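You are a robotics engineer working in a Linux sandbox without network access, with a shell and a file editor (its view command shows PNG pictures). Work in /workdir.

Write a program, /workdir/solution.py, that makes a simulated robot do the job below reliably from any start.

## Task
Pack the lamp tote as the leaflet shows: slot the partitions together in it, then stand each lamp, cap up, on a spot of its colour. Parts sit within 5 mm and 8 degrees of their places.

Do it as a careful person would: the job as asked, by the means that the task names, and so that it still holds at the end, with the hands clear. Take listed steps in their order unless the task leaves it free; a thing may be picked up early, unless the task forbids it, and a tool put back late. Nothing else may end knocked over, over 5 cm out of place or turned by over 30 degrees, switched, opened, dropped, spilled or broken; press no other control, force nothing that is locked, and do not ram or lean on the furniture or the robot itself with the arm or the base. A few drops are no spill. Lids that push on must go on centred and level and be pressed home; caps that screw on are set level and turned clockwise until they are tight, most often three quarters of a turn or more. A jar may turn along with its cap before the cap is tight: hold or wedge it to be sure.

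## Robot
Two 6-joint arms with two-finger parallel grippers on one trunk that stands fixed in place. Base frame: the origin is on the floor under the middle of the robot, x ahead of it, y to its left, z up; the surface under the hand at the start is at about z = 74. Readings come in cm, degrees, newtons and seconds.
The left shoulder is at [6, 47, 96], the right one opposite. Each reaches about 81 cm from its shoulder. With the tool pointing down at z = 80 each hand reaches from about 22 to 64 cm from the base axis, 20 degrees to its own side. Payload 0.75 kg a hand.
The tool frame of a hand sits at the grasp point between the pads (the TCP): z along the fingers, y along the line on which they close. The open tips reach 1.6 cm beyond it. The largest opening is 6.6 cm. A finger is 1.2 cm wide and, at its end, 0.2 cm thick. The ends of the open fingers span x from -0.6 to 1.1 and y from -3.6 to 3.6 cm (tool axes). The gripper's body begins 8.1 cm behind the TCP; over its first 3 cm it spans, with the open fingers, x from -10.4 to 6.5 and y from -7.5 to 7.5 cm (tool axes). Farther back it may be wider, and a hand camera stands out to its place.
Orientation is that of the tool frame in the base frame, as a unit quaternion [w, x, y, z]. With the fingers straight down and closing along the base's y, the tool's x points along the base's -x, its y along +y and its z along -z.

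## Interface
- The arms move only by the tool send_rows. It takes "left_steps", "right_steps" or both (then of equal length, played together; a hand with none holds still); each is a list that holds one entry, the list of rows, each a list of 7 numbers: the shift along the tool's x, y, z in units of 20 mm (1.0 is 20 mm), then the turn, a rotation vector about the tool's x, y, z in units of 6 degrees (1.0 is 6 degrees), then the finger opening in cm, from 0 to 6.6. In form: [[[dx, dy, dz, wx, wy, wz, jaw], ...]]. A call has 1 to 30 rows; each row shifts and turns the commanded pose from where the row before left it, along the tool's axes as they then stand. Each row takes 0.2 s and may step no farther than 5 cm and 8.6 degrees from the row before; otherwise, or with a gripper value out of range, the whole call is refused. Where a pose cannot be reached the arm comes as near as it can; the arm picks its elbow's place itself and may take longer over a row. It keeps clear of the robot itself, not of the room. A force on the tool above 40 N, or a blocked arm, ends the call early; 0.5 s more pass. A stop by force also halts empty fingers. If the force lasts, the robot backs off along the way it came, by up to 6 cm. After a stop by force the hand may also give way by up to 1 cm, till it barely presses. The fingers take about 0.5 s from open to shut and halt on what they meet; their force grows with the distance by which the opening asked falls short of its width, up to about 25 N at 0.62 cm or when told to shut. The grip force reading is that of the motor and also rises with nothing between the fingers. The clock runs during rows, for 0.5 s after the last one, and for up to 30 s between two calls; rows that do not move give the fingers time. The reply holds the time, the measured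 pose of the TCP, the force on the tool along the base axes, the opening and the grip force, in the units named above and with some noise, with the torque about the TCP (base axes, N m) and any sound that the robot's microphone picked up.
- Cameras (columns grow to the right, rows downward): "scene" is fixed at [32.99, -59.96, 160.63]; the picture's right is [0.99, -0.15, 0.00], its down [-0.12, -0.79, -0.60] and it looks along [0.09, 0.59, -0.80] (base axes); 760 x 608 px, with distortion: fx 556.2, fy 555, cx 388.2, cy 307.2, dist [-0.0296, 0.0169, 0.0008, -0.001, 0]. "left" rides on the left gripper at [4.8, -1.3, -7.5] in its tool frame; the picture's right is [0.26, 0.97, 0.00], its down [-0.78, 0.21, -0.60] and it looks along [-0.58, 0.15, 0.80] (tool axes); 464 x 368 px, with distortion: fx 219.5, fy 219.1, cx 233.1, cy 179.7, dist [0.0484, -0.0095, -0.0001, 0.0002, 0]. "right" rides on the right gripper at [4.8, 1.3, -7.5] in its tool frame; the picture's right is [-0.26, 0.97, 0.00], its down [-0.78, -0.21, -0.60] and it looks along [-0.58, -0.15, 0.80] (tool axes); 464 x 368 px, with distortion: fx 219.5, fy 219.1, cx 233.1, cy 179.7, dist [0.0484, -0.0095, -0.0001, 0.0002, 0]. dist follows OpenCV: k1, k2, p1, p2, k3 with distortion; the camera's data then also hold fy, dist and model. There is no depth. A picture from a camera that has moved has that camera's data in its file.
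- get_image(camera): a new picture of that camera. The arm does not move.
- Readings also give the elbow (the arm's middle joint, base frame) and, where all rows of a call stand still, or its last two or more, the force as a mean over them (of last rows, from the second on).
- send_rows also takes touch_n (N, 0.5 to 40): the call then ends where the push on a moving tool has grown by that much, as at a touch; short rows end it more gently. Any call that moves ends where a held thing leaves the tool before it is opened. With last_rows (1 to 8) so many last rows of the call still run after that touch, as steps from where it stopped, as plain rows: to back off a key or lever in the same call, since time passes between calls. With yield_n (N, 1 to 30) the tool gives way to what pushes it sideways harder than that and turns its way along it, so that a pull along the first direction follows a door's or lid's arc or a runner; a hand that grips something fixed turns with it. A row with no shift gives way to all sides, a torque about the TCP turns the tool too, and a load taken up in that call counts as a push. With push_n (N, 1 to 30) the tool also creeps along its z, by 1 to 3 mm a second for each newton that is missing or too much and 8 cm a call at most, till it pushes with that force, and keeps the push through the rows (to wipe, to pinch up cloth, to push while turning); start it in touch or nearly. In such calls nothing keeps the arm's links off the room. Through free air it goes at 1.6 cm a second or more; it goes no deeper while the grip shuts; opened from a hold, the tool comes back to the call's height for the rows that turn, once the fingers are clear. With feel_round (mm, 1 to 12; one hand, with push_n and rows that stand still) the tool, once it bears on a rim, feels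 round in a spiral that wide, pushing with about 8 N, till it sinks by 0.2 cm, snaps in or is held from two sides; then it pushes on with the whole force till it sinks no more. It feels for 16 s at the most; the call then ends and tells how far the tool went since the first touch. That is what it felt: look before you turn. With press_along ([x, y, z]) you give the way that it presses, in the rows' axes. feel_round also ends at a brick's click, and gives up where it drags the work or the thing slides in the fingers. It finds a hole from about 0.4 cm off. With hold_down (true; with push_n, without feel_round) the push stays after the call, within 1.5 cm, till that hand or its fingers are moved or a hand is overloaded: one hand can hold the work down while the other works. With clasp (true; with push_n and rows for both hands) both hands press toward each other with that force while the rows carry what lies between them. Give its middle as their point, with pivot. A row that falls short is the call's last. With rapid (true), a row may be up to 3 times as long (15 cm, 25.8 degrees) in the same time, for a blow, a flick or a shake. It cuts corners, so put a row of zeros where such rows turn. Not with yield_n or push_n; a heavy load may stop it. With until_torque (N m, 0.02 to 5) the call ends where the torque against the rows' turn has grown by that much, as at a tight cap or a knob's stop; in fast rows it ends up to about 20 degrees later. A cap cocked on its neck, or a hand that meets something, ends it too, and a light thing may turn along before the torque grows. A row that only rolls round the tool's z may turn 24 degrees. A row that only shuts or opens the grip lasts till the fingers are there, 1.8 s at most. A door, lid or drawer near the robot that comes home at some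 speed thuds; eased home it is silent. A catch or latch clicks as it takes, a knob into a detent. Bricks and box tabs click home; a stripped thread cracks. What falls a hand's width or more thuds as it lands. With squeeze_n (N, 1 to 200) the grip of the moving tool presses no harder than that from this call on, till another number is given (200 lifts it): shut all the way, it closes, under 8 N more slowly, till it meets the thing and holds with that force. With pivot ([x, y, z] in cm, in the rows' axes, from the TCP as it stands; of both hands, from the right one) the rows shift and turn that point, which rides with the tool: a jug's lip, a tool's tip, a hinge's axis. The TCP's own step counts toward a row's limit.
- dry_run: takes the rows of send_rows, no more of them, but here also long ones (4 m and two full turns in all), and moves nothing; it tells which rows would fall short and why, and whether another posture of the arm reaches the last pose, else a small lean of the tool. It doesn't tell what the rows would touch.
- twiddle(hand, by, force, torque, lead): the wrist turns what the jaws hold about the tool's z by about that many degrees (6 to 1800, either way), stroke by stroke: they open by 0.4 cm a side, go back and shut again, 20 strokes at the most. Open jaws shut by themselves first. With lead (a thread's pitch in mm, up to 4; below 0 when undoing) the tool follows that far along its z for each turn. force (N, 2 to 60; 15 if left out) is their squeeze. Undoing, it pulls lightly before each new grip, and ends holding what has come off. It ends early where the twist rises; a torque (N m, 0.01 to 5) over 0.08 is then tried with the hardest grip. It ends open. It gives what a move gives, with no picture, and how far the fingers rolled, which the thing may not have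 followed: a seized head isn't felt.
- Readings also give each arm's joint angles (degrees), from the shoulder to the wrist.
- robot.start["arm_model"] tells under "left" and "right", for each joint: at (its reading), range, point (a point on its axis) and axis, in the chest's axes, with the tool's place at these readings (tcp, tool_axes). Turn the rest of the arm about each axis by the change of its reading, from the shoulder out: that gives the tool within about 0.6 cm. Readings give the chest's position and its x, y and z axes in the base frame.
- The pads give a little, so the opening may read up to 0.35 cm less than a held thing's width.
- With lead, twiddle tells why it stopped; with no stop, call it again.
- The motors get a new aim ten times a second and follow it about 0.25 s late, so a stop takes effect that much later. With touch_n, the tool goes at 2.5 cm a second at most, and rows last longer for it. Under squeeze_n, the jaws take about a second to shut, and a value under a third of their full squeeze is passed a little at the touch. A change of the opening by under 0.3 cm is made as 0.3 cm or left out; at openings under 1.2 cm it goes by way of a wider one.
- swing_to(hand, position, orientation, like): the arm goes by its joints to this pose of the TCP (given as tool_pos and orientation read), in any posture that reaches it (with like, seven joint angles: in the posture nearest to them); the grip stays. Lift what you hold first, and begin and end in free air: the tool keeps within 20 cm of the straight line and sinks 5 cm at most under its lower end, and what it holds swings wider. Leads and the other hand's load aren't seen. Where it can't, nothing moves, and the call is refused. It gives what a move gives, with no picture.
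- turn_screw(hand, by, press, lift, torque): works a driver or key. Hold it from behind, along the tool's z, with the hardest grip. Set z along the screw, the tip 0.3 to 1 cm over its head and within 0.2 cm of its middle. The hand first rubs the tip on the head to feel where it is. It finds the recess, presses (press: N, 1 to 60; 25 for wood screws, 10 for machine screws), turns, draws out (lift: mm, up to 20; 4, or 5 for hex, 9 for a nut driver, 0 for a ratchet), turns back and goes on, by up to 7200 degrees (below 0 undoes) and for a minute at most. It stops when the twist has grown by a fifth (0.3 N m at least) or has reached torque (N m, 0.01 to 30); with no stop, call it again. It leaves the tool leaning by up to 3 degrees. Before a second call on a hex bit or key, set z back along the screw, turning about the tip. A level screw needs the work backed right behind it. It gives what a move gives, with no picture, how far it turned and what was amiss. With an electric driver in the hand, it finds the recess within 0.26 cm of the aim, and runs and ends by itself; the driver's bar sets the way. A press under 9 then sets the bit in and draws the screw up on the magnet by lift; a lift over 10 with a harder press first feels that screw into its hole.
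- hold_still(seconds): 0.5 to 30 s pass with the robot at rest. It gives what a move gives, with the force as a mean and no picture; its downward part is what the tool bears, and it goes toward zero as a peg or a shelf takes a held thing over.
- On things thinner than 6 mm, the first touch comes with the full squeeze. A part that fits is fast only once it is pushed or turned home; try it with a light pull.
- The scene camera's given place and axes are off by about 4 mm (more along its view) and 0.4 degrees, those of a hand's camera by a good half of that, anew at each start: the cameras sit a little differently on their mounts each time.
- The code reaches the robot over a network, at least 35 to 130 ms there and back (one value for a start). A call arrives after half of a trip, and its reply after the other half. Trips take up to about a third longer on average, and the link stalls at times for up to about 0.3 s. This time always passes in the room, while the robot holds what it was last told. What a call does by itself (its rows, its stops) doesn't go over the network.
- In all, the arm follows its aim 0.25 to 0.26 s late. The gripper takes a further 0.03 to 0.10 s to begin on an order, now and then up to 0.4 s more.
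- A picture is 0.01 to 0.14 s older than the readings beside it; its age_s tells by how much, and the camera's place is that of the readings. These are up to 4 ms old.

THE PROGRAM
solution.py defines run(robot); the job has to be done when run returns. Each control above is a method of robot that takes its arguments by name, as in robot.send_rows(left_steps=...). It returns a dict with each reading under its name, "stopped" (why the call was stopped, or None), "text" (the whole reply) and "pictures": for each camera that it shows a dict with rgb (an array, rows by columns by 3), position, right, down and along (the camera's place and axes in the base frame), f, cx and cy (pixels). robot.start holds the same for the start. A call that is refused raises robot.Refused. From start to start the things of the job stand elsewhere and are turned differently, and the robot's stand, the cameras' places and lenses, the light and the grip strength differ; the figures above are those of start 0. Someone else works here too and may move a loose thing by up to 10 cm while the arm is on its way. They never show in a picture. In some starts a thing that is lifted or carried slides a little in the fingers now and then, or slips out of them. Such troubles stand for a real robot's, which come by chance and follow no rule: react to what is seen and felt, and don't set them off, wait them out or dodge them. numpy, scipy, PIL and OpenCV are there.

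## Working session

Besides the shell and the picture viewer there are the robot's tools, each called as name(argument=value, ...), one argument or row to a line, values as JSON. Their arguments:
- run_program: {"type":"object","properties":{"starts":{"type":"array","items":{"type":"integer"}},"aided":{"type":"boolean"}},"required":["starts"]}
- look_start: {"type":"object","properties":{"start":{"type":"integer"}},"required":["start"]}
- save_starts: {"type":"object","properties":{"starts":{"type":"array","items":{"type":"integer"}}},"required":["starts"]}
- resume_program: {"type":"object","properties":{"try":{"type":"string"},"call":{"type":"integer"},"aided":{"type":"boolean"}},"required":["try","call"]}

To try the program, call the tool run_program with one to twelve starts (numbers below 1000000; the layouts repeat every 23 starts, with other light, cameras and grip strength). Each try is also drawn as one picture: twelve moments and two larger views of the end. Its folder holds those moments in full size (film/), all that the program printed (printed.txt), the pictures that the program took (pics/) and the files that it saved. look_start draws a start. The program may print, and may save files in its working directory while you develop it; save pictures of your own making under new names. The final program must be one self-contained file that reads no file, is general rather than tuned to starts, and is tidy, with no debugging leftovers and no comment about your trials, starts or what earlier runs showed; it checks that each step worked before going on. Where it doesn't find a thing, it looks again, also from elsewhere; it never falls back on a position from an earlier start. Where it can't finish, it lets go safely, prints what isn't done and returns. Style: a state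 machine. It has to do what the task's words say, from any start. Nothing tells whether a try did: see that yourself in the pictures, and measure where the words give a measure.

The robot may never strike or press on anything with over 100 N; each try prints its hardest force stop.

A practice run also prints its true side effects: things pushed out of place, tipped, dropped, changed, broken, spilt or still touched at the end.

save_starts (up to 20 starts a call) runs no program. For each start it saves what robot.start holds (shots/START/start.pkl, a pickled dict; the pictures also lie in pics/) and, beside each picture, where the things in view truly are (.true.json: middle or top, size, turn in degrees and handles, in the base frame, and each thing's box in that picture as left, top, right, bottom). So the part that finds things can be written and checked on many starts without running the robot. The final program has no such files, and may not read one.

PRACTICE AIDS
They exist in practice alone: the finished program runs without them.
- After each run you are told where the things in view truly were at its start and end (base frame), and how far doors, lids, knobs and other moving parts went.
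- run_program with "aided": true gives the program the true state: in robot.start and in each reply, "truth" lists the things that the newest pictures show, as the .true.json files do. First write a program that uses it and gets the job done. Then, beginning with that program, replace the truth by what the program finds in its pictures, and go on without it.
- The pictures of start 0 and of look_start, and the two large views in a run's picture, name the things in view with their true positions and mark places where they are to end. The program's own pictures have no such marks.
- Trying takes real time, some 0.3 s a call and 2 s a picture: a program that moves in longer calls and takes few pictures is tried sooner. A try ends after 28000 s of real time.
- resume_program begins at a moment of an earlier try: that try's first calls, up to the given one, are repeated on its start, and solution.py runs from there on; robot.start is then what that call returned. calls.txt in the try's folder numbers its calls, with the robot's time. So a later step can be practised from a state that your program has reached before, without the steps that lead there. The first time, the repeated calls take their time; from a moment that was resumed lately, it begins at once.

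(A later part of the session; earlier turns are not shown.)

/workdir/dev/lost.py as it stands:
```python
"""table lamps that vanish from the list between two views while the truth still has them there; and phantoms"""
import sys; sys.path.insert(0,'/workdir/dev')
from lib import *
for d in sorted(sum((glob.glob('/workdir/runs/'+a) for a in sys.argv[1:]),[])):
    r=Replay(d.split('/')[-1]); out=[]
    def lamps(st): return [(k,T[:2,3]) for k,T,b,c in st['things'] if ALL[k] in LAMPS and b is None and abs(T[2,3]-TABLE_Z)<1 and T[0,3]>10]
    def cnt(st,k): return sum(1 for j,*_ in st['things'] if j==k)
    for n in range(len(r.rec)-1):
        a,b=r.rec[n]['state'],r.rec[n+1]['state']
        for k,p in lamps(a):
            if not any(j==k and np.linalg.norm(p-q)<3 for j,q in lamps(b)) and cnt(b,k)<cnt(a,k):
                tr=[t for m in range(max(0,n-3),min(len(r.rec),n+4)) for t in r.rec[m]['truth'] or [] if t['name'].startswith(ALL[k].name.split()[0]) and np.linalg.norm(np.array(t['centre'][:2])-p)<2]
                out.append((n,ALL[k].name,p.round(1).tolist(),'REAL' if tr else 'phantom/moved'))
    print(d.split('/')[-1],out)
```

run_program(
  starts=[3006,3012,3013,3014,3015,3016,3017,3018,3019,3020,3021,3022],
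  aided=true,
)

```text
start 3006: the program ran to its end; ended at 1123 s after 498 calls; force stops 0; side effects: none; picture: runs/032_start3006/film.png
truly, at the start (base frame, cm): grey lamp tote middle [36.5, -7.4, 76.7], turned -85.0 degrees; long partition middle [54.3, -5.9, 77.3], turned -87.0 degrees; short partition middle [46.7, -32.8, 77.3], turned -10.0 degrees; short partition middle [46.0, -36.8, 77.3], turned -10.0 degrees; short partition middle [45.3, -40.7, 77.3], turned -10.0 degrees; short partition middle [44.6, -44.6, 77.3], turned -10.0 degrees; red reflector lamp middle [54.8, 14.3, 77.8], turned -88.0 degrees; red reflector lamp middle [21.8, -40.0, 77.8], turned 162.0 degrees; yellow reflector lamp middle [23.2, 34.9, 77.8], turned 54.0 degrees; yellow reflector lamp middle [32.9, 14.3, 77.8], turned -132.0 degrees; green reflector lamp middle [24.1, -25.3, 77.8], turned 1.0 degrees; green reflector lamp middle [41.8, 17.8, 77.8], turned 101.0 degrees; blue reflector lamp middle [23.1, -2.2, 77.8], turned 10.0 degrees; blue reflector lamp middle [52.9, -25.8, 77.8], turned -3.0 degrees; white reflector lamp middle [40.9, 31.3, 77.8], turned -15.0 degrees; white reflector lamp middle [28.0, 25.4, 77.8], turned -3.0 degrees
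truly, at the end (base frame, cm): grey lamp tote middle [36.5, -7.4, 76.7], turned -85.0 degrees; long partition middle [36.6, -7.4, 76.9], turned -85.0 degrees; short partition middle [36.8, -10.2, 76.9], turned 5.0 degrees; short partition middle [37.3, -16.0, 76.9], turned 5.0 degrees; short partition middle [36.3, -4.5, 76.9], turned 5.0 degrees; short partition middle [35.8, 1.1, 76.9], turned 4.0 degrees; red reflector lamp middle [32.6, 3.7, 78.2], turned -109.0 degrees; red reflector lamp middle [38.3, 4.1, 78.2], turned 62.0 degrees; yellow reflector lamp middle [33.2, -2.0, 78.2], turned -46.0 degrees; yellow reflector lamp middle [38.9, -1.5, 78.2], turned -126.0 degrees; green reflector lamp middle [39.4, -7.2, 78.2], turned 6.0 degrees; green reflector lamp middle [33.7, -7.7, 78.2], turned 91.0 degrees; blue reflector lamp middle [39.8, -13.1, 78.2], turned 90.0 degrees; blue reflector lamp middle [34.1, -13.5, 78.2], turned 17.0 degrees; white reflector lamp middle [34.8, -18.8, 78.2], turned 50.0 degrees; white reflector lamp middle [40.4, -18.5, 78.2], turned -147.0 degrees
The tote is packed.
calls 498 pics 177 clock 1122.8 cpu 71

start 3012: the program ran to its end; ended at 1096 s after 494 calls; force stops 0; side effects: none; picture: runs/032_start3012/film.png
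truly, at the start (base frame, cm): grey lamp tote middle [47.7, -5.8, 76.7], turned -90.0 degrees; long partition middle [62.5, -1.3, 77.3], turned -72.0 degrees; short partition middle [48.1, -36.2, 77.3], turned 32.0 degrees; short partition middle [50.2, -39.6, 77.3], turned 32.0 degrees; short partition middle [52.3, -43.0, 77.3], turned 32.0 degrees; short partition middle [54.4, -46.4, 77.3], turned 32.0 degrees; red reflector lamp middle [48.4, 34.1, 77.8], turned -175.0 degrees; red reflector lamp middle [38.6, -25.7, 77.8], turned -126.0 degrees; yellow reflector lamp middle [50.5, 25.6, 77.8], turned -27.0 degrees; yellow reflector lamp middle [35.8, 1.6, 77.8], turned 4.0 degrees; green reflector lamp middle [64.1, -19.8, 77.8], turned 89.0 degrees; green reflector lamp middle [38.8, 19.8, 77.8], turned -54.0 degrees; blue reflector lamp middle [53.4, 16.0, 77.8], turned -93.0 degrees; blue reflector lamp middle [36.0, -17.6, 77.8], turned 77.0 degrees; white reflector lamp middle [61.7, 29.9, 77.8], turned 84.0 degrees; white reflector lamp middle [32.0, -9.6, 77.8], turned 73.0 degrees
truly, at the end (base frame, cm): grey lamp tote middle [47.6, -5.8, 76.7], turned -90.0 degrees; long partition middle [47.6, -5.7, 76.9], turned -90.0 degrees; short partition middle [47.5, 2.8, 76.9], turned -179.0 degrees; short partition middle [47.6, -2.9, 76.9], turned 0.0 degrees; short partition middle [47.6, -8.6, 76.9], turned 0.0 degrees; short partition middle [47.7, -14.3, 76.9], turned 0.0 degrees; red reflector lamp middle [50.4, 5.7, 78.2], turned 155.0 degrees; red reflector lamp middle [44.7, 5.5, 78.2], turned -170.0 degrees; yellow reflector lamp middle [44.7, 0.0, 78.2], turned -41.0 degrees; yellow reflector lamp middle [50.4, 0.0, 78.2], turned 5.0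 degrees; green reflector lamp middle [50.6, -5.7, 78.2], turned 105.0 degrees; green reflector lamp middle [44.8, -5.9, 78.2], turned -7.0 degrees; blue reflector lamp middle [44.7, -11.5, 78.2], turned -90.0 degrees; blue reflector lamp middle [50.5, -11.5, 78.2], turned 78.0 degrees; white reflector lamp middle [50.6, -17.1, 78.2], turned 30.0 degrees; white reflector lamp middle [44.8, -17.2, 78.2], turned 59.0 degrees
The tote is packed.
calls 494 pics 174 clock 1096.1 cpu 66

start 3013: the program ran to its end; ended at 1127 s after 506 calls; force stops 0; side effects: none; picture: runs/032_start3013/film.png
truly, at the start (base frame, cm): grey lamp tote middle [44.1, 0.8, 76.7], turned -87.0 degrees; long partition middle [59.1, -1.5, 77.3], turned -82.0 degrees; short partition middle [58.4, -21.7, 77.3], turned -1.0 degrees; short partition middle [58.3, -25.7, 77.3], turned -1.0 degrees; short partition middle [58.1, -29.7, 77.3], turned -1.0 degrees; short partition middle [58.0, -33.7, 77.3], turned -1.0 degrees; red reflector lamp middle [63.9, 23.2, 77.8], turned -118.0 degrees; red reflector lamp middle [39.2, -37.5, 77.8], turned 31.0 degrees; yellow reflector lamp middle [32.3, 32.7, 77.8], turned -89.0 degrees; yellow reflector lamp middle [57.2, 32.2, 77.8], turned 77.0 degrees; green reflector lamp middle [40.8, -22.6, 77.8], turned -12.0 degrees; green reflector lamp middle [48.8, 24.9, 77.8], turned -42.0 degrees; blue reflector lamp middle [30.7, 25.2, 77.8], turned 18.0 degrees; blue reflector lamp middle [28.8, -17.8, 77.8], turned 33.0 degrees; white reflector lamp middle [40.1, 44.1, 77.8], turned 73.0 degrees; white reflector lamp middle [30.5, 9.3, 77.8], turned -66.0 degrees
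truly, at the end (base frame, cm): grey lamp tote middle [44.1, 0.7, 76.7], turned -87.0 degrees; long partition middle [44.2, 0.8, 76.9], turned -87.0 degrees; short partition middle [44.3, -2.1, 76.9], turned 2.0 degrees; short partition middle [44.5, -7.8, 76.9], turned 3.0 degrees; short partition middle [44.0, 3.6, 76.9], turned 2.0 degrees; short partition middle [43.7, 9.3, 76.9], turned -177.0 degrees; red reflector lamp middle [46.4, 12.3, 78.2], turned 126.0 degrees; red reflector lamp middle [40.7, 11.9, 78.2], turned 1.0 degrees; yellow reflector lamp middle [41.1, 6.3, 78.2], turned -100.0 degrees; yellow reflector lamp middle [46.7, 6.6, 78.2], turned 140.0 degrees; green reflector lamp middle [41.5, 0.7, 78.2], turned 21.0 degrees; green reflector lamp middle [47.0, 0.9, 78.2], turned -53.0 degrees; blue reflector lamp middle [41.5, -5.0, 78.2], turned -54.0 degrees; blue reflector lamp middle [47.3, -4.9, 78.2], turned -8.0 degrees; white reflector lamp middle [41.9, -10.8, 78.2], turned -59.0 degrees; white reflector lamp middle [47.6, -10.4, 78.2], turned -92.0 degrees
The tote is packed.
calls 506 pics 173 clock 1127.4 cpu 70

start 3014: the program ran to its end; ended at 1329 s after 597 calls; force stops 0; side effects: none; picture: runs/032_start3014/film.png
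truly, at the start (base frame, cm): grey lamp tote middle [49.7, 6.6, 76.7], turned -87.0 degrees; long partition middle [61.7, 0.1, 77.3], turned -93.0 degrees; short partition middle [48.4, -18.3, 77.3], turned -9.0 degrees; short partition middle [47.8, -22.3, 77.3], turned -9.0 degrees; short partition middle [47.2, -26.2, 77.3], turned -9.0 degrees; short partition middle [46.6, -30.2, 77.3], turned -9.0 degrees; red reflector lamp middle [74.3, 34.1, 77.8], turned 38.0 degrees; red reflector lamp middle [35.1, -3.9, 77.8], turned 5.0 degrees; yellow reflector lamp middle [43.8, 49.0, 77.8], turned 60.0 degrees; yellow reflector lamp middle [53.3, 46.2, 77.8], turned -83.0 degrees; green reflector lamp middle [32.8, -16.3, 77.8], turned -101.0 degrees; green reflector lamp middle [50.4, 32.3, 77.8], turned 133.0 degrees; blue reflector lamp middle [42.1, 28.7, 77.8], turned -85.0 degrees; blue reflector lamp middle [33.9, 3.0, 77.8], turned -2.0 degrees; white reflector lamp middle [66.4, 28.9, 77.8], turned 176.0 degrees; white reflector lamp middle [33.2, 18.4, 77.8], turned -124.0 degrees
truly, at the end (base frame, cm): grey lamp tote middle [49.8, 6.5, 76.7], turned -87.0 degrees; long partition middle [49.8, 6.6, 76.9], turned 93.0 degrees; short partition middle [50.0, 3.7, 76.9], turned 1.0 degrees; short partition middle [50.3, -2.0, 76.9], turned 3.0 degrees; short partition middle [49.7, 9.4, 76.9], turned 4.0 degrees; short partition middle [49.3, 15.1, 76.9], turned 3.0 degrees; red reflector lamp middle [52.1, 18.1, 78.2], turned 47.0 degrees; red reflector lamp middle [46.3, 17.8, 78.2], turned 24.0 degrees; yellow reflector lamp middle [46.6, 12.1, 78.2], turned 12.0 degrees; yellow reflector lamp middle [52.3, 12.3, 78.2], turned -124.0 degrees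; green reflector lamp middle [47.1, 6.5, 78.2], turned -56.0 degrees; green reflector lamp middle [52.7, 6.7, 78.2], turned 105.0 degrees; blue reflector lamp middle [47.0, 0.9, 78.2], turned -126.0 degrees; blue reflector lamp middle [52.7, 1.1, 78.2], turned -13.0 degrees; white reflector lamp middle [47.6, -5.0, 78.2], turned 133.0 degrees; white reflector lamp middle [53.4, -4.6, 78.2], turned -151.0 degrees
Trouble in insert: the tote is not seen in its place
Trouble in insert: the tote is not seen in its place
Trouble in insert: the tote is not seen in its place
The tote is packed.
calls 597 pics 196 clock 1328.8 cpu 88

start 3015: the program ran to its end; ended at 1150 s after 503 calls; force stops 0; side effects: none; picture: runs/032_start3015/film.png
truly, at the start (base frame, cm): grey lamp tote middle [41.4, -3.5, 76.7], turned -101.0 degrees; long partition middle [59.0, -4.7, 77.3], turned -89.0 degrees; short partition middle [52.7, -25.9, 77.3], turned -6.0 degrees; short partition middle [52.3, -29.9, 77.3], turned -6.0 degrees; short partition middle [51.9, -33.9, 77.3], turned -6.0 degrees; short partition middle [51.5, -37.9, 77.3], turned -6.0 degrees; red reflector lamp middle [49.4, 20.3, 77.8], turned -169.0 degrees; red reflector lamp middle [41.2, -34.8, 77.8], turned -80.0 degrees; yellow reflector lamp middle [58.7, 36.6, 77.8], turned -12.0 degrees; yellow reflector lamp middle [30.1, 35.0, 77.8], turned 28.0 degrees; green reflector lamp middle [33.2, -33.1, 77.8], turned 80.0 degrees; green reflector lamp middle [39.8, 25.8, 77.8], turned -99.0 degrees; blue reflector lamp middle [34.4, 17.0, 77.8], turned 157.0 degrees; blue reflector lamp middle [28.7, -24.7, 77.8], turned 70.0 degrees; white reflector lamp middle [60.2, 25.4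, 77.8], turned -120.0 degrees; white reflector lamp middle [28.2, 1.8, 77.8], turned 83.0 degrees
truly, at the end (base frame, cm): grey lamp tote middle [41.5, -3.3, 76.7], turned -101.0 degrees; long partition middle [41.5, -3.2, 76.9], turned -101.0 degrees; short partition middle [43.2, 5.2, 76.9], turned 169.0 degrees; short partition middle [39.9, -11.7, 76.9], turned -11.0 degrees; short partition middle [40.9, -6.1, 76.9], turned -11.0 degrees; short partition middle [42.0, -0.5, 76.9], turned -11.0 degrees; red reflector lamp middle [46.5, 7.4, 78.2], turned 167.0 degrees; red reflector lamp middle [41.0, 8.5, 78.2], turned -121.0 degrees; yellow reflector lamp middle [45.4, 1.8, 78.2], turned -52.0 degrees; yellow reflector lamp middle [39.9, 2.9, 78.2], turned 93.0 degrees; green reflector lamp middle [44.4, -3.8, 78.2], turned 40.0 degrees; green reflector lamp middle [38.7, -2.8, 78.2], turned -169.0 degrees; blue reflector lamp middle [37.6, -8.3, 78.2], turned 86.0 degrees; blue reflector lamp middle [43.1, -9.3, 78.2], turned 150.0 degrees; white reflector lamp middle [36.5, -13.9, 78.2], turned 155.0 degrees; white reflector lamp middle [42.2, -15.0, 78.2], turned 57.0 degrees
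The tote is packed.
calls 503 pics 175 clock 1149.6 cpu 73

start 3016: the program ran to its end; ended at 1093 s after 506 calls; force stops 0; side effects: none; picture: runs/032_start3016/film.png
truly, at the start (base frame, cm): grey lamp tote middle [47.5, -1.1, 76.7], turned -96.0 degrees; long partition middle [62.5, 1.1, 77.3], turned -77.0 degrees; short partition middle [47.0, -21.1, 77.3], turned 14.0 degrees; short partition middle [48.0, -25.0, 77.3], turned 14.0 degrees; short partition middle [48.9, -28.9, 77.3], turned 14.0 degrees; short partition middle [49.9, -32.8, 77.3], turned 14.0 degrees; red reflector lamp middle [33.9, 9.6, 77.8], turned 141.0 degrees; red reflector lamp middle [64.6, -20.5, 77.8], turned 151.0 degrees; yellow reflector lamp middle [48.3, 37.0, 77.8], turned 132.0 degrees; yellow reflector lamp middle [51.1, 22.4, 77.8], turned -83.0 degrees; green reflector lamp middle [50.4, -42.0, 77.8], turned 151.0 degrees; green reflector lamp middle [36.3, 34.5, 77.8], turned 81.0 degrees; blue reflector lamp middle [58.9, 37.4, 77.8], turned -96.0 degrees; blue reflector lamp middle [33.6, -13.4, 77.8], turned 114.0 degrees; white reflector lamp middle [60.2, 27.4, 77.8], turned -95.0 degrees; white reflector lamp middle [41.7, 18.9, 77.8], turned 92.0 degrees
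truly, at the end (base frame, cm): grey lamp tote middle [47.5, -1.1, 76.7], turned -96.0 degrees; long partition middle [47.5, -1.0, 76.9], turned -96.0 degrees; short partition middle [47.8, 1.8, 76.9], turned -6.0 degrees; short partition middle [46.6, -9.6, 76.9], turned -5.0 degrees; short partition middle [47.2, -3.9, 76.9], turned -6.0 degrees; short partition middle [48.4, 7.4, 76.9], turned -5.0 degrees; red reflector lamp middle [51.4, 10.0, 78.2], turned 150.0 degrees; red reflector lamp middle [45.9, 10.5, 78.2], turned 130.0 degrees; yellow reflector lamp middle [45.2, 4.9, 78.2], turned 95.0 degrees; yellow reflector lamp middle [50.9, 4.4, 78.2], turned -131.0 degrees; green reflector lamp middle [50.4, -1.4, 78.2], turned 130.0 degrees; green reflector lamp middle [44.8, -1.0, 78.2], turned 105.0 degrees; blue reflector lamp middle [49.3, 15.5, 76.0], turned 36.0 degrees; blue reflector lamp middle [44.1, -6.6, 78.2], turned 107.0 degrees; white reflector lamp middle [33.2, 9.1, 77.8], turned -140.0 degrees; white reflector lamp middle [34.1, 0.3, 77.8], turned 77.0 degrees
Trouble in insert: the left arm was stopped: stopped in row 8 (left hand): the held thing left the tool; the commanded pose is now the measured one
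Trouble in choose: no grip is found for the blue lamp
Trouble in choose: no grip is found for the blue lamp
Trouble in choose: no grip is found for the blue lamp
Trouble in choose: no grip is found for the blue lamp
Trouble in choose: no grip is found for the blue lamp
Not done: blue lamp, white lamp, white lamp
calls 506 pics 159 clock 1093.2 cpu 79

start 3017: the program ran to its end; ended at 1186 s after 516 calls; force stops 0; side effects: none; picture: runs/032_start3017/film.png
truly, at the start (base frame, cm): grey lamp tote middle [38.5, -8.8, 76.7], turned -88.0 degrees; long partition middle [53.4, -4.7, 77.3], turned -88.0 degrees; short partition middle [49.5, -29.6, 77.3], turned -34.0 degrees; short partition middle [47.3, -32.9, 77.3], turned -34.0 degrees; short partition middle [45.0, -36.2, 77.3], turned -34.0 degrees; short partition middle [42.8, -39.5, 77.3], turned -34.0 degrees; red reflector lamp middle [48.3, 28.3, 77.8], turned 139.0 degrees; red reflector lamp middle [28.4, -52.5, 77.8], turned -165.0 degrees; yellow reflector lamp middle [37.2, 20.2, 77.8], turned 86.0 degrees; yellow reflector lamp middle [24.7, -1.8, 77.8], turned -26.0 degrees; green reflector lamp middle [24.4, -20.3, 77.8], turned 163.0 degrees; green reflector lamp middle [38.3, 11.6, 77.8], turned 1.0 degrees; blue reflector lamp middle [23.4, 14.1, 77.8], turned 49.0 degrees; blue reflector lamp middle [25.0, -41.9, 77.8], turned -103.0 degrees; white reflector lamp middle [50.7, 19.0, 77.8], turned 133.0 degrees; white reflector lamp middle [26.1, -11.9, 77.8], turned 167.0 degrees
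truly, at the end (base frame, cm): grey lamp tote middle [38.6, -8.6, 76.7], turned -88.0 degrees; long partition middle [38.6, -8.6, 76.9], turned -88.0 degrees; short partition middle [38.7, -11.5, 76.9], turned 2.0 degrees; short partition middle [38.8, -17.2, 76.9], turned 2.0 degrees; short partition middle [38.5, -5.7, 76.9], turned 2.0 degrees; short partition middle [38.3, -0.1, 76.9], turned 2.0 degrees; red reflector lamp middle [40.9, 2.9, 78.2], turned 21.0 degrees; red reflector lamp middle [35.3, 2.7, 78.2], turned -103.0 degrees; yellow reflector lamp middle [35.6, -2.9, 78.2], turned 59.0 degrees; yellow reflector lamp middle [41.3, -2.7, 78.2], turned -55.0 degrees; green reflector lamp middle [41.4, -8.5, 78.2], turned 150.0 degrees; green reflector lamp middle [35.8, -8.8, 78.2], turned 48.0 degrees; blue reflector lamp middle [41.5, -14.1, 78.2], turned 81.0 degrees; blue reflector lamp middle [35.7, -14.6, 78.2], turned -161.0 degrees; white reflector lamp middle [36.1, -20.1, 78.2], turned -14.0 degrees; white reflector lamp middle [41.9, -19.7, 78.2], turned 154.0 degrees
Trouble in fetch: the white lamp is not seen in its place
The tote is packed.
calls 516 pics 176 clock 1186.0 cpu 68

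start 3018: the program ran to its end; ended at 1112 s after 499 calls; force stops 0; side effects: none; picture: runs/032_start3018/film.png
truly, at the start (base frame, cm): grey lamp tote middle [37.9, -11.0, 76.7], turned -93.0 degrees; long partition middle [52.0, -12.4, 77.3], turned -77.0 degrees; short partition middle [45.0, -30.0, 77.3], turned 0.0 degrees; short partition middle [45.0, -34.0, 77.3], turned 0.0 degrees; short partition middle [45.0, -38.0, 77.3], turned 0.0 degrees; short partition middle [45.0, -42.0, 77.3], turned 0.0 degrees; red reflector lamp middle [58.8, 25.9, 77.8], turned 15.0 degrees; red reflector lamp middle [59.0, -35.5, 77.8], turned 98.0 degrees; yellow reflector lamp middle [40.0, 25.6, 77.8], turned -130.0 degrees; yellow reflector lamp middle [36.1, 33.6, 77.8], turned 83.0 degrees; green reflector lamp middle [24.2, -20.7, 77.8], turned -162.0 degrees; green reflector lamp middle [50.6, 18.6, 77.8], turned -27.0 degrees; blue reflector lamp middle [22.9, 7.1, 77.8], turned 165.0 degrees; blue reflector lamp middle [25.6, -42.4, 77.8], turned 117.0 degrees; white reflector lamp middle [23.3, 22.6, 77.8], turned 76.0 degrees; white reflector lamp middle [24.6, -1.3, 77.8], turned -86.0 degrees
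truly, at the end (base frame, cm): grey lamp tote middle [38.0, -11.0, 76.7], turned -93.0 degrees; long partition middle [38.0, -11.0, 76.9], turned -93.0 degrees; short partition middle [37.9, -13.8, 76.9], turned -3.0 degrees; short partition middle [37.6, -19.6, 76.9], turned 0.0 degrees; green reflector lamp middle [40.8, -11.3, 78.2], turned -165.0 degrees; green reflector lamp middle [35.1, -11.0, 78.2], turned -60.0 degrees; blue reflector lamp middle [34.8, -16.7, 78.2], turned 163.0 degrees; blue reflector lamp middle [40.4, -17.1, 78.2], turned -126.0 degrees; white reflector lamp middle [40.3, -22.4, 78.2], turned 58.0 degrees; white reflector lamp middle [34.6, -22.4, 78.2], turned 167.0 degrees; wide partition holder middle [44.9, -36.6, 75.1], turned -1.0 degrees
The tote is packed.
calls 499 pics 174 clock 1112.0 cpu 68

start 3019: the program ran to its end; ended at 1257 s after 560 calls; force stops 0; side effects: none; picture: runs/032_start3019/film.png
truly, at the start (base frame, cm): grey lamp tote middle [49.0, 7.5, 76.7], turned -88.0 degrees; long partition middle [61.6, 10.7, 77.3], turned -89.0 degrees; short partition middle [54.4, -12.3, 77.3], turned 13.0 degrees; short partition middle [55.3, -16.2, 77.3], turned 13.0 degrees; short partition middle [56.2, -20.1, 77.3], turned 13.0 degrees; short partition middle [57.1, -24.0, 77.3], turned 13.0 degrees; red reflector lamp middle [35.4, 39.3, 77.8], turned 29.0 degrees; red reflector lamp middle [41.1, -17.7, 77.8], turned -144.0 degrees; yellow reflector lamp middle [72.4, 31.7, 77.8], turned 87.0 degrees; yellow reflector lamp middle [54.6, 26.8, 77.8], turned -81.0 degrees; green reflector lamp middle [39.2, -37.2, 77.8], turned 48.0 degrees; green reflector lamp middle [70.9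, 25.0, 77.8], turned 0.0 degrees; blue reflector lamp middle [43.9, 28.9, 77.8], turned 142.0 degrees; blue reflector lamp middle [37.4, -6.1, 77.8], turned 12.0 degrees; white reflector lamp middle [50.9, 39.7, 77.8], turned -120.0 degrees; white reflector lamp middle [37.8, 18.2, 77.8], turned 76.0 degrees
truly, at the end (base frame, cm): grey lamp tote middle [48.8, 7.3, 76.7], turned -88.0 degrees; long partition middle [48.8, 7.2, 76.9], turned -88.0 degrees; short partition middle [48.9, 4.4, 76.9], turned 1.0 degrees; short partition middle [49.1, -1.3, 76.9], turned 1.0 degrees; short partition middle [48.7, 10.1, 76.9], turned -178.0 degrees; short partition middle [48.6, 15.8, 76.9], turned -179.0 degrees; yellow reflector lamp middle [45.9, 13.1, 78.2], turned 153.0 degrees; yellow reflector lamp middle [51.5, 13.2, 78.2], turned -105.0 degrees; green reflector lamp middle [45.9, 7.2, 78.2], turned 140.0 degrees; green reflector lamp middle [51.7, 7.3, 78.2], turned -42.0 degrees; blue reflector lamp middle [46.1, 1.6, 78.2], turned 115.0 degrees; blue reflector lamp middle [52.0, 1.7, 78.2], turned 29.0 degrees; white reflector lamp middle [52.1, -4.1, 78.2], turned -118.0 degrees; white reflector lamp middle [46.3, -4.2, 78.2], turned 123.0 degrees
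Trouble in fetch: the yellow lamp is not seen in its place
Trouble in insert: the green lamp does not go in
The tote is packed.
calls 560 pics 193 clock 1256.9 cpu 94

start 3020: the program ran to its end; ended at 1148 s after 512 calls; force stops 0; side effects: none; picture: runs/032_start3020/film.png
truly, at the start (base frame, cm): grey lamp tote middle [45.6, 2.3, 76.7], turned -81.0 degrees; long partition middle [59.5, 7.3, 77.3], turned -87.0 degrees; short partition middle [56.0, -24.1, 77.3], turned -28.0 degrees; short partition middle [54.2, -27.6, 77.3], turned -28.0 degrees; short partition middle [52.3, -31.2, 77.3], turned -28.0 degrees; short partition middle [50.4, -34.7, 77.3], turned -28.0 degrees; red reflector lamp middle [43.8, 23.7, 77.8], turned 119.0 degrees; red reflector lamp middle [31.5, -3.3, 77.8], turned 159.0 degrees; yellow reflector lamp middle [54.2, 29.1, 77.8], turned 108.0 degrees; yellow reflector lamp middle [34.5, 24.1, 77.8], turned 81.0 degrees; green reflector lamp middle [40.7, -17.4, 77.8], turned -2.0 degrees; green reflector lamp middle [59.7, 41.7, 77.8], turned 68.0 degrees; blue reflector lamp middle [37.5, 38.7, 77.8], turned -157.0 degrees; blue reflector lamp middle [38.1, -27.9, 77.8], turned 64.0 degrees; white reflector lamp middle [51.1, 39.6, 77.8], turned 62.0 degrees; white reflector lamp middle [31.3, 7.6, 77.8], turned 56.0 degrees
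truly, at the end (base frame, cm): grey lamp tote middle [45.8, 2.1, 76.7], turned -81.0 degrees; long partition middle [45.7, 2.1, 76.9], turned -81.0 degrees; short partition middle [45.3, 5.0, 76.9], turned 8.0 degrees; short partition middle [44.5, 10.6, 76.9], turned -173.0 degrees; short partition middle [46.1, -0.8, 76.9], turned 8.0 degrees; short partition middle [47.0, -6.3, 76.9], turned 7.0 degrees; red reflector lamp middle [41.1, 12.9, 78.2], turned 22.0 degrees; red reflector lamp middle [46.9, 13.8, 78.2], turned -177.0 degrees; yellow reflector lamp middle [47.7, 8.3, 78.2], turned 86.0 degrees; yellow reflector lamp middle [42.1, 7.3, 78.2], turned 119.0 degrees; green reflector lamp middle [43.0, 1.7, 78.2], turned 10.0 degrees; green reflector lamp middle [48.7, 2.6, 78.2], turned 31.0 degrees; blue reflector lamp middle [43.8, -4.0, 78.2], turned -118.0 degrees; blue reflector lamp middle [49.6, -3.0, 78.2], turned 150.0 degrees; white reflector lamp middle [44.7, -9.5, 78.2], turned 70.0 degrees; white reflector lamp middle [50.4, -8.7, 78.2], turned 49.0 degrees
Trouble in fetch: the right arm was stopped: stopped in row 11 (right hand): the held thing left the tool; the commanded pose is now the measured one
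The tote is packed.
calls 512 pics 179 clock 1147.5 cpu 73

start 3021: the program ran to its end; ended at 1186 s after 523 calls; force stops 0; side effects: none; picture: runs/032_start3021/film.png
truly, at the start (base frame, cm): grey lamp tote middle [39.8, -4.4, 76.7], turned -93.0 degrees; long partition middle [51.4, -1.6, 77.3], turned -92.0 degrees; short partition middle [40.4, -30.6, 77.3], turned -18.0 degrees; short partition middle [39.2, -34.4, 77.3], turned -18.0 degrees; short partition middle [37.9, -38.2, 77.3], turned -18.0 degrees; short partition middle [36.7, -42.0, 77.3], turned -18.0 degrees; red reflector lamp middle [57.5, 12.9, 77.8], turned 64.0 degrees; red reflector lamp middle [25.1, -37.9, 77.8], turned -17.0 degrees; yellow reflector lamp middle [38.0, 35.1, 77.8], turned -144.0 degrees; yellow reflector lamp middle [50.5, 24.0, 77.8], turned -31.0 degrees; green reflector lamp middle [51.0, -43.7, 77.8], turned -174.0 degrees; green reflector lamp middle [29.7, 28.1, 77.8], turned 83.0 degrees; blue reflector lamp middle [23.4, -6.9, 77.8], turned 28.0 degrees; blue reflector lamp middle [24.4, -18.9, 77.8], turned -73.0 degrees; white reflector lamp middle [63.4, 29.8, 77.8], turned 100.0 degrees; white reflector lamp middle [38.4, 18.2, 77.8], turned -31.0 degrees
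truly, at the end (base frame, cm): grey lamp tote middle [39.8, -4.3, 76.7], turned -93.0 degrees; long partition middle [39.8, -4.2, 76.9], turned -93.0 degrees; short partition middle [40.2, 4.3, 76.9], turned -3.0 degrees; short partition middle [40.0, -1.4, 76.9], turned -3.0 degrees; short partition middle [39.6, -7.1, 76.9], turned -3.0 degrees; short partition middle [39.4, -12.8, 76.9], turned -3.0 degrees; red reflector lamp middle [43.4, 7.0, 78.2], turned 46.0 degrees; red reflector lamp middle [37.5, 7.3, 78.2], turned -92.0 degrees; yellow reflector lamp middle [37.2, 1.6, 78.2], turned 168.0 degrees; yellow reflector lamp middle [43.0, 1.3, 78.2], turned -50.0 degrees; green reflector lamp middle [42.7, -4.3, 78.2], turned -132.0 degrees; green reflector lamp middle [36.9, -4.1, 78.2], turned 4.0 degrees; blue reflector lamp middle [42.3, -10.1, 78.2], turned 10.0 degrees; blue reflector lamp middle [36.8, -9.8, 78.2], turned -92.0 degrees; white reflector lamp middle [36.1, -15.5, 78.2], turned 36.0 degrees; white reflector lamp middle [42.1, -15.9, 78.2], turned -108.0 degrees
Trouble in set_down: the white lamp does not come down on the table
The tote is packed.
calls 523 pics 175 clock 1186.0 cpu 75

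start 3022: the program ran to its end; ended at 1176 s after 527 calls; force stops 0; side effects: none; picture: runs/032_start3022/film.png
truly, at the start (base frame, cm): grey lamp tote middle [49.0, -5.9, 76.7], turned 87.0 degrees; long partition middle [62.3, -2.6, 77.3], turned -81.0 degrees; short partition middle [66.9, -30.1, 77.3], turned -24.0 degrees; short partition middle [65.3, -33.7, 77.3], turned -24.0 degrees; short partition middle [63.6, -37.4, 77.3], turned -24.0 degrees; short partition middle [62.0, -41.0, 77.3], turned -24.0 degrees; red reflector lamp middle [56.6, 26.7, 77.8], turned -178.0 degrees; red reflector lamp middle [34.0, -7.0, 77.8], turned 106.0 degrees; yellow reflector lamp middle [54.4, 16.9, 77.8], turned -177.0 degrees; yellow reflector lamp middle [44.3, 23.4, 77.8], turned 145.0 degrees; green reflector lamp middle [38.7, -29.1, 77.8], turned 83.0 degrees; green reflector lamp middle [35.5, 6.1, 77.8], turned -6.0 degrees; blue reflector lamp middle [30.3, 17.5, 77.8], turned -102.0 degrees; blue reflector lamp middle [44.7, -42.8, 77.8], turned -53.0 degrees; white reflector lamp middle [39.8, 35.1, 77.8], turned -78.0 degrees; white reflector lamp middle [62.9, 16.5, 77.8], turned 69.0 degrees
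truly, at the end (base frame, cm): grey lamp tote middle [49.0, -6.0, 76.7], turned 87.0 degrees; long partition middle [49.1, -6.1, 76.9], turned -93.0 degrees; short partition middle [49.5, 2.5, 76.9], turned -3.0 degrees; short partition middle [49.2, -3.3, 76.9], turned -3.0 degrees; short partition middle [48.9, -8.9, 76.9], turned -3.0 degrees; short partition middle [48.6, -14.7, 76.9], turned -3.0 degrees; red reflector lamp middle [51.2, -17.5, 78.2], turned 135.0 degrees; red reflector lamp middle [45.6, -17.2, 78.2], turned 88.0 degrees; yellow reflector lamp middle [45.9, -11.6, 78.2], turned 118.0 degrees; yellow reflector lamp middle [51.5, -11.9, 78.2], turned 96.0 degrees; green reflector lamp middle [46.2, -5.9, 78.2], turned 124.0 degrees; green reflector lamp middle [51.9, -6.1, 78.2], turned -29.0 degrees; blue reflector lamp middle [52.2, -0.5, 78.2], turned -150.0 degrees; blue reflector lamp middle [46.4, -0.1, 78.2], turned 31.0 degrees; white reflector lamp middle [46.8, 5.4, 78.2], turned -142.0 degrees; white reflector lamp middle [52.6, 5.2, 78.2], turned 67.0 degrees
Trouble in fetch: the red lamp is not seen in its place
The tote is packed.
calls 527 pics 187 clock 1175.7 cpu 84
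```

```bash
cd /workdir; python dev/chk.py 032_start30{06,12,13,14,15,16,17,18,19,20,21,22} | cut -c1-32; python dev/lost.py '032_*'; n=$(grep -n "held thing left" runs/032_start3016/log.txt | head -1 | cut -d: -f1); tail -n +$((n-14)) runs/032_start3016/log.txt | cut -c1-190 | head -130
```

```text
032_start3006 15 max 0.28 1 lo(0
032_start3012 15 max 0.19 3 lo(-
032_start3013 15 max 0.29 1 lo(-
032_start3014 15 max 0.35 2 lo(-
032_start3015 15 max 0.18 2 lo(-
032_start3016 12 max 0.24 2 lo(-
032_start3017 15 max 0.33 0 lo(0
032_start3018 15 max 0.30 3 lo(0
032_start3019 15 max 0.26 2 lo(0
032_start3020 15 max 0.17 2 lo(-
032_start3021 15 max 0.26 3 lo(-
032_start3022 15 max 0.17 1 lo(-
032_start3006 []
032_start3012 []
032_start3013 []
032_start3014 []
032_start3015 []
032_start3016 [(135, 'blue lamp', [59.1, 37.3], 'REAL')]
032_start3017 []
032_start3018 []
032_start3019 [(123, 'yellow lamp', [54.6, 27.2], 'phantom/moved')]
032_start3020 [(125, 'green lamp', [40.5, -17.9], 'REAL')]
032_start3021 [(111, 'white lamp', [38.3, 18.2], 'phantom/moved')]
032_start3022 []
   v132 left tote True 129/132 [ 0.02  0.02 -0.13  0.03  0.02 -0.01] jumps 0 est-true [-0.01 -0.04  0.  ] dyaw 0.0 tilt 0.0/0
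   packed ye 0.05/0.1 gr 0.19/0.1 sh 0.04/0.3 sh 0.07/0.2 sh 0.11/0.3 sh 0.15/0.6 re 0.20/0.0 gr 0.09/0.1 lo 0.16/1.1 re 0.06/0.1 ye 0.09/0.1
CHOOSE t=854 call=394 cpu=52
FETCH t=854 call=394 cpu=53 blue lamp [59.19 37.36 73.99] left x 0.0 z 6.2 tilt 20 flip 0 lean 0 cost 0.00 goal [ 5.7  -2.85]
   v133 left tote None 0/0
   v133 confirms ['blue l', 'white '] missing []
   v134 left tote None 0/0
   v134 confirms ['blue l', 'white '] missing []
   settle 0.09 -> 0.09 in 0
   settle 0.09 -> 0.09 in 0
   grip left (0, 24) width 2.45 force 21.8
   v[135] load True 67/67 slid [ 0.18 -0.01 -0.06 -0.04  0.02  0.06] w 2.45 est-true [ 0.11 -0.    0.01] dyaw 0.0 tilt 0.4/0
CARRY t=872 call=403 cpu=54
INSERT t=872 call=403 cpu=54 left x -0.0 z 6.3 tilt 20 flip 0 lean 0 cost 0.32
   STOPPED send_rows stopped in row 8 (left hand): the held thing left the tool; the commanded pose is now the measured one []
>>> Trouble in insert: the left arm was stopped: stopped in row 8 (left hand): the held thing left the tool; the commanded pose is now the measured one
RECOVER t=882 call=405 cpu=54
   grip left (2.2,) width 2.2 force 0.2
SEARCH t=889 call=410 cpu=54
   v136 left tote False 10/46
   v136 confirms ['leafle', 'white '] missing ['blue lamp']
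   v137 left tote True 132/152 [-0.02  0.01 -0.03 -0.04  0.03 -0.  ] jumps 0 est-true [-0.02 -0.02  0.  ] dyaw 0.0 tilt 0.0/0
   v138 left tote True 82/95 [-0.01  0.   -0.06  0.   -0.02 -0.  ] jumps 0 est-true [-0.02 -0.03  0.  ] dyaw 0.0 tilt 0.0/0
   v139 left tote None 43/46
   v[137, 138, 139] add_lamp blue lamp 1 True est-true [ 0.07 -0.05  0.02] dyaw 0.0 tilt 100.0/101
CHOOSE t=906 call=418 cpu=58
FETCH t=906 call=418 cpu=60 blue lamp [ 33.57 -13.48  74.  ] right x 0.0 z 6.2 tilt 0 flip 0 lean 0 cost 0.00 goal [ 5.7  -2.85]
   v140 right tote True 132/175 [-0.01 -0.02 -0.01 -0.   -0.02 -0.  ] jumps 0 est-true [-0.02 -0.03  0.  ] dyaw 0.0 tilt 0.0/0
   v140 confirms ['wide h', 'blue l'] missing []
   v141 right tote True 136/154 [ 0.   -0.01 -0.05 -0.01 -0.07 -0.  ] jumps 0 est-true [-0.02 -0.04  0.  ] dyaw 0.0 tilt 0.0/0
   v141 confirms ['wide h', 'blue l'] missing []
   settle 0.18 -> 0.18 in 0
   settle 0.22 -> 0.22 in 0
   grip right (0, 24) width 2.45 force 21.9
   v[142] load True 49/50 slid [-0.3   0.05 -0.02 -0.01  0.03  0.  ] w 2.45 est-true [-0.04 -0.01 -0.01] dyaw 0.0 tilt 0.3/1
CARRY t=928 call=427 cpu=61
INSERT t=928 call=427 cpu=61 right x -0.2 z 6.1 tilt 0 flip 0 lean 0 cost 0.57
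   v143 left tote True 143/184 [-0.02 -0.02 -0.74  0.14 -0.07 -0.01] jumps 0 est-true [-0.02 -0.04  0.  ] dyaw -0.0 tilt 0.0/0
   v144 right tote True 166/172 [-0.04 -0.05  0.1  -0.01 -0.03  0.02] jumps 0 est-true [-0.02 -0.05  0.  ] dyaw 0.0 tilt 0.0/0
   v[143, 144] load True 96/106 slid [-0.15  0.88 -0.02 -0.02  0.02  0.02] w 2.45 est-true [-0.08 -0.09 -0.05] dyaw 0.0 tilt 1.0/0
   settle 0.21 -> 0.17 in 7
   lower True off [ 0.03  0.18  0.38 -0.26  0.02 -0.08] F [4.3, 4.7, 3.3]
   lower True off [-0.01 -0.05  0.14 -0.19  0.02  0.07] F [0.7, 0.2, 3.1]
   v145 left tote True 126/184 [-0.01 -0.02  0.05 -0.08 -0.   -0.  ] jumps 0 est-true [-0.08 -0.05  0.  ] dyaw 0.0 tilt 0.0/0
   v146 right tote True 73/75 [-0.02 -0.   -0.05  0.03 -0.01  0.01] jumps 0 est-true [-0.06 -0.06  0.  ] dyaw 0.0 tilt 0.0/0
   v[145, 146] load True 32/49 slid [-0.16 -0.61 -0.01  0.    0.02 -0.03] w 2.45 est-true [-0.02 -0.05 -0.02] dyaw 0.0 tilt 0.8/1
   grip right (3.8000000000000003,) width 3.75 force 0.1
   v147 left tote True 151/210 [-0.01 -0.01  0.15  0.01 -0.02 -0.  ] jumps 0 est-true [-0.05 -0.07  0.  ] dyaw 0.1 tilt 0.0/0
   v148 right tote True 124/124 [-0.   -0.01 -0.06  0.05 -0.02  0.01] jumps 0 est-true [-0.03 -0.08  0.  ] dyaw 0.1 tilt 0.0/0
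   packed ye 0.05/0.1 gr 0.23/0.1 sh 0.04/0.3 sh 0.12/0.2 sh 0.09/0.3 sh 0.12/0.8 re 0.20/0.0 gr 0.10/0.1 lo 0.18/1.0 re 0.06/0.1 ye 0.05/0.1 bl 0.08/0.1
CHOOSE t=963 call=447 cpu=63
FETCH t=963 call=447 cpu=65 white lamp [41.83 18.98 74.01] left x 0.0 z 6.2 tilt 0 flip 0 lean 0 cost 0.00 goal None
   v149 left tote None 44/47
   v149 confirms ['white ', 'blue l'] missing []
   v150 left tote None 40/48
   v150 confirms ['white ', 'blue l'] missing []
   settle 0.21 -> 0.17 in 1
   settle 0.21 -> 0.21 in 0
   grip left (0, 24) width 2.42 force 22.4
   v[151] load True 45/46 slid [ 0.06  0.03  0.    0.02 -0.   -0.06] w 2.42 est-true [0.04 0.02 0.17] dyaw 0.0 tilt 0.2/0
CARRY t=985 call=457 cpu=66
SET_DOWN t=985 call=457 cpu=66
   v152 left tote True 110/129 [ 0.   -0.01 -0.16  0.    0.07 -0.  ] jumps 0 est-true [-0.02 -0.06  0.  ] dyaw 0.0 tilt 0.0/0
   v152 confirms [] missing []
   v[152] load True 48/49 slid [ 0.06 -1.49  0.    0.14  0.   -0.04] w 2.42 est-true [-0.14  0.14  0.16] dyaw 0.0 tilt 1.4/0
   lower True off [-0.06 -0.13 -0.13  0.02  0.03  0.21] F [-1.1, 0.0, 6.7]
   grip left (3.8000000000000003,) width 3.84 force 0.1
   v153 left tote True 139/166 [-0.   -0.02 -0.06  0.    0.01 -0.  ] jumps 0 est-true [-0.02 -0.06  0.  ] dyaw 0.0 tilt 0.0/0
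   v153 confirms ['white '] missing []
CHOOSE t=1006 call=465 cpu=66
FETCH t=1006 call=465 cpu=68 white lamp [60.21 27.37 74.01] left x 0.0 z 6.2 tilt 10 flip 0 lean 0 cost 0.00 goal None
   v154 left tote None 0/0
   v154 confirms ['white '] missing []
   v155 left tote None 0/0
   v155 confirms ['white '] missing []
   settle 0.30 -> 0.12 in 1
   settle 0.22 -> 0.22 in 0
   grip left (0, 24) width 2.42 force 21.5
   v[156] load True 55/55 slid [ 0.09 -0.19 -0.01 -0.   -0.   -0.08] w 2.45 est-true [ 0.02 -0.05  0.16] dyaw 0.0 tilt 0.5/0
CARRY t=1027 call=475 cpu=69
SET_DOWN t=1027 call=475 cpu=69
   v157 left tote True 97/113 [-0.01 -0.   -0.04  0.04  0.03  0.  ] jumps 0 est-true [-0.01 -0.05  0.  ] dyaw 0.0 tilt 0.0/0
   v157 confirms ['blue l'] missing []
   v[157] load True 54/54 slid [ 0.01 -0.19 -0.    0.02 -0.   -0.03] w 2.45 est-true [0.01 0.18 0.22] dyaw 0.0 tilt 0.4/0
   lower True off [-0.1  -0.05 -0.02 -0.01 -0.04  0.2 ] F [0.7, -1.8, 7.6]
   grip left (3.8000000000000003,) width 3.75 force 0.0
   v158 left tote True 135/166 [-0.   -0.02 -0.1  -0.   -0.01 -0.  ] jumps 0 est-true [-0.01 -0.05  0.  ] dyaw 0.0 tilt 0.0/0
   v158 confirms ['white ', 'blue l'] missing []
CHOOSE t=1043 call=482 cpu=70
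>>> Trouble in choose: no grip is found for the blue lamp
RECOVER t=1043 call=482 cpu=72
CHOOSE t=1051 call=486 cpu=72
>>> Trouble in choose: no grip is found for the blue lamp
RECOVER t=1051 call=486 cpu=74
CHOOSE t=1059 call=490 cpu=74
>>> Trouble in choose: no grip is found for the blue lamp
RECOVER t=1059 call=490 cpu=75
CHOOSE t=1066 call=494 cpu=75
>>> Trouble in choose: no grip is found for the blue lamp
RECOVER t=1066 call=494 cpu=77
CHOOSE t=1074 call=498 cpu=77
>>> Trouble in choose: no grip is found for the blue lamp
RECOVER t=1074 call=498 cpu=79
FINISH t=1081 call=502 cpu=79
>>> Not done: blue lamp, white lamp, white lamp
>>> calls 506 pics 159 clock 1093.2 cpu 79
leaflet [73.94  8.32 74.  ] 9.292229002453016
tote [47.49 -1.15 74.  ] -95.99449640519703
yellow lamp [45.25  4.86 74.41] -50.995042711802384
green lamp [44.86 -0.95 74.4 ] -50.99230474344371
white lamp [34.08  0.35 74.  ] -59.998706029248716
wide holder [ 48.25 -26.8   74.03] 13.37596257396347
short partition [48.4   7.34 74.44] 174.26642832299493
short partition [47.24 -4.1  74.43] -5.971361707182965
short partition [46.64 -9.61 74.45] -6.298949256138083
short partition [47.86  1.68 74.51] -6.564930203337786
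red lamp [46.04 10.47 74.4 ] 39.00573592065116
green lamp [50.4  -1.39 74.4 ] 39.00539470467865
white lamp [33.18  9.17 74.  ] -59.998027569300945
narrow holder [62.48  0.94 74.  ] 102.15731753336412
long partition [47.54 -1.04 74.51] -96.14755979691853
red lamp [51.45  9.88 74.4 ] -50.99330944663915
yellow lamp [50.94  4.25 74.41] -50.99619297093962
blue lamp [44.05 -6.6  74.4 ] 54.00524898619069
blue lamp [53.35 15.98 76.72] 19.490165195010306
```

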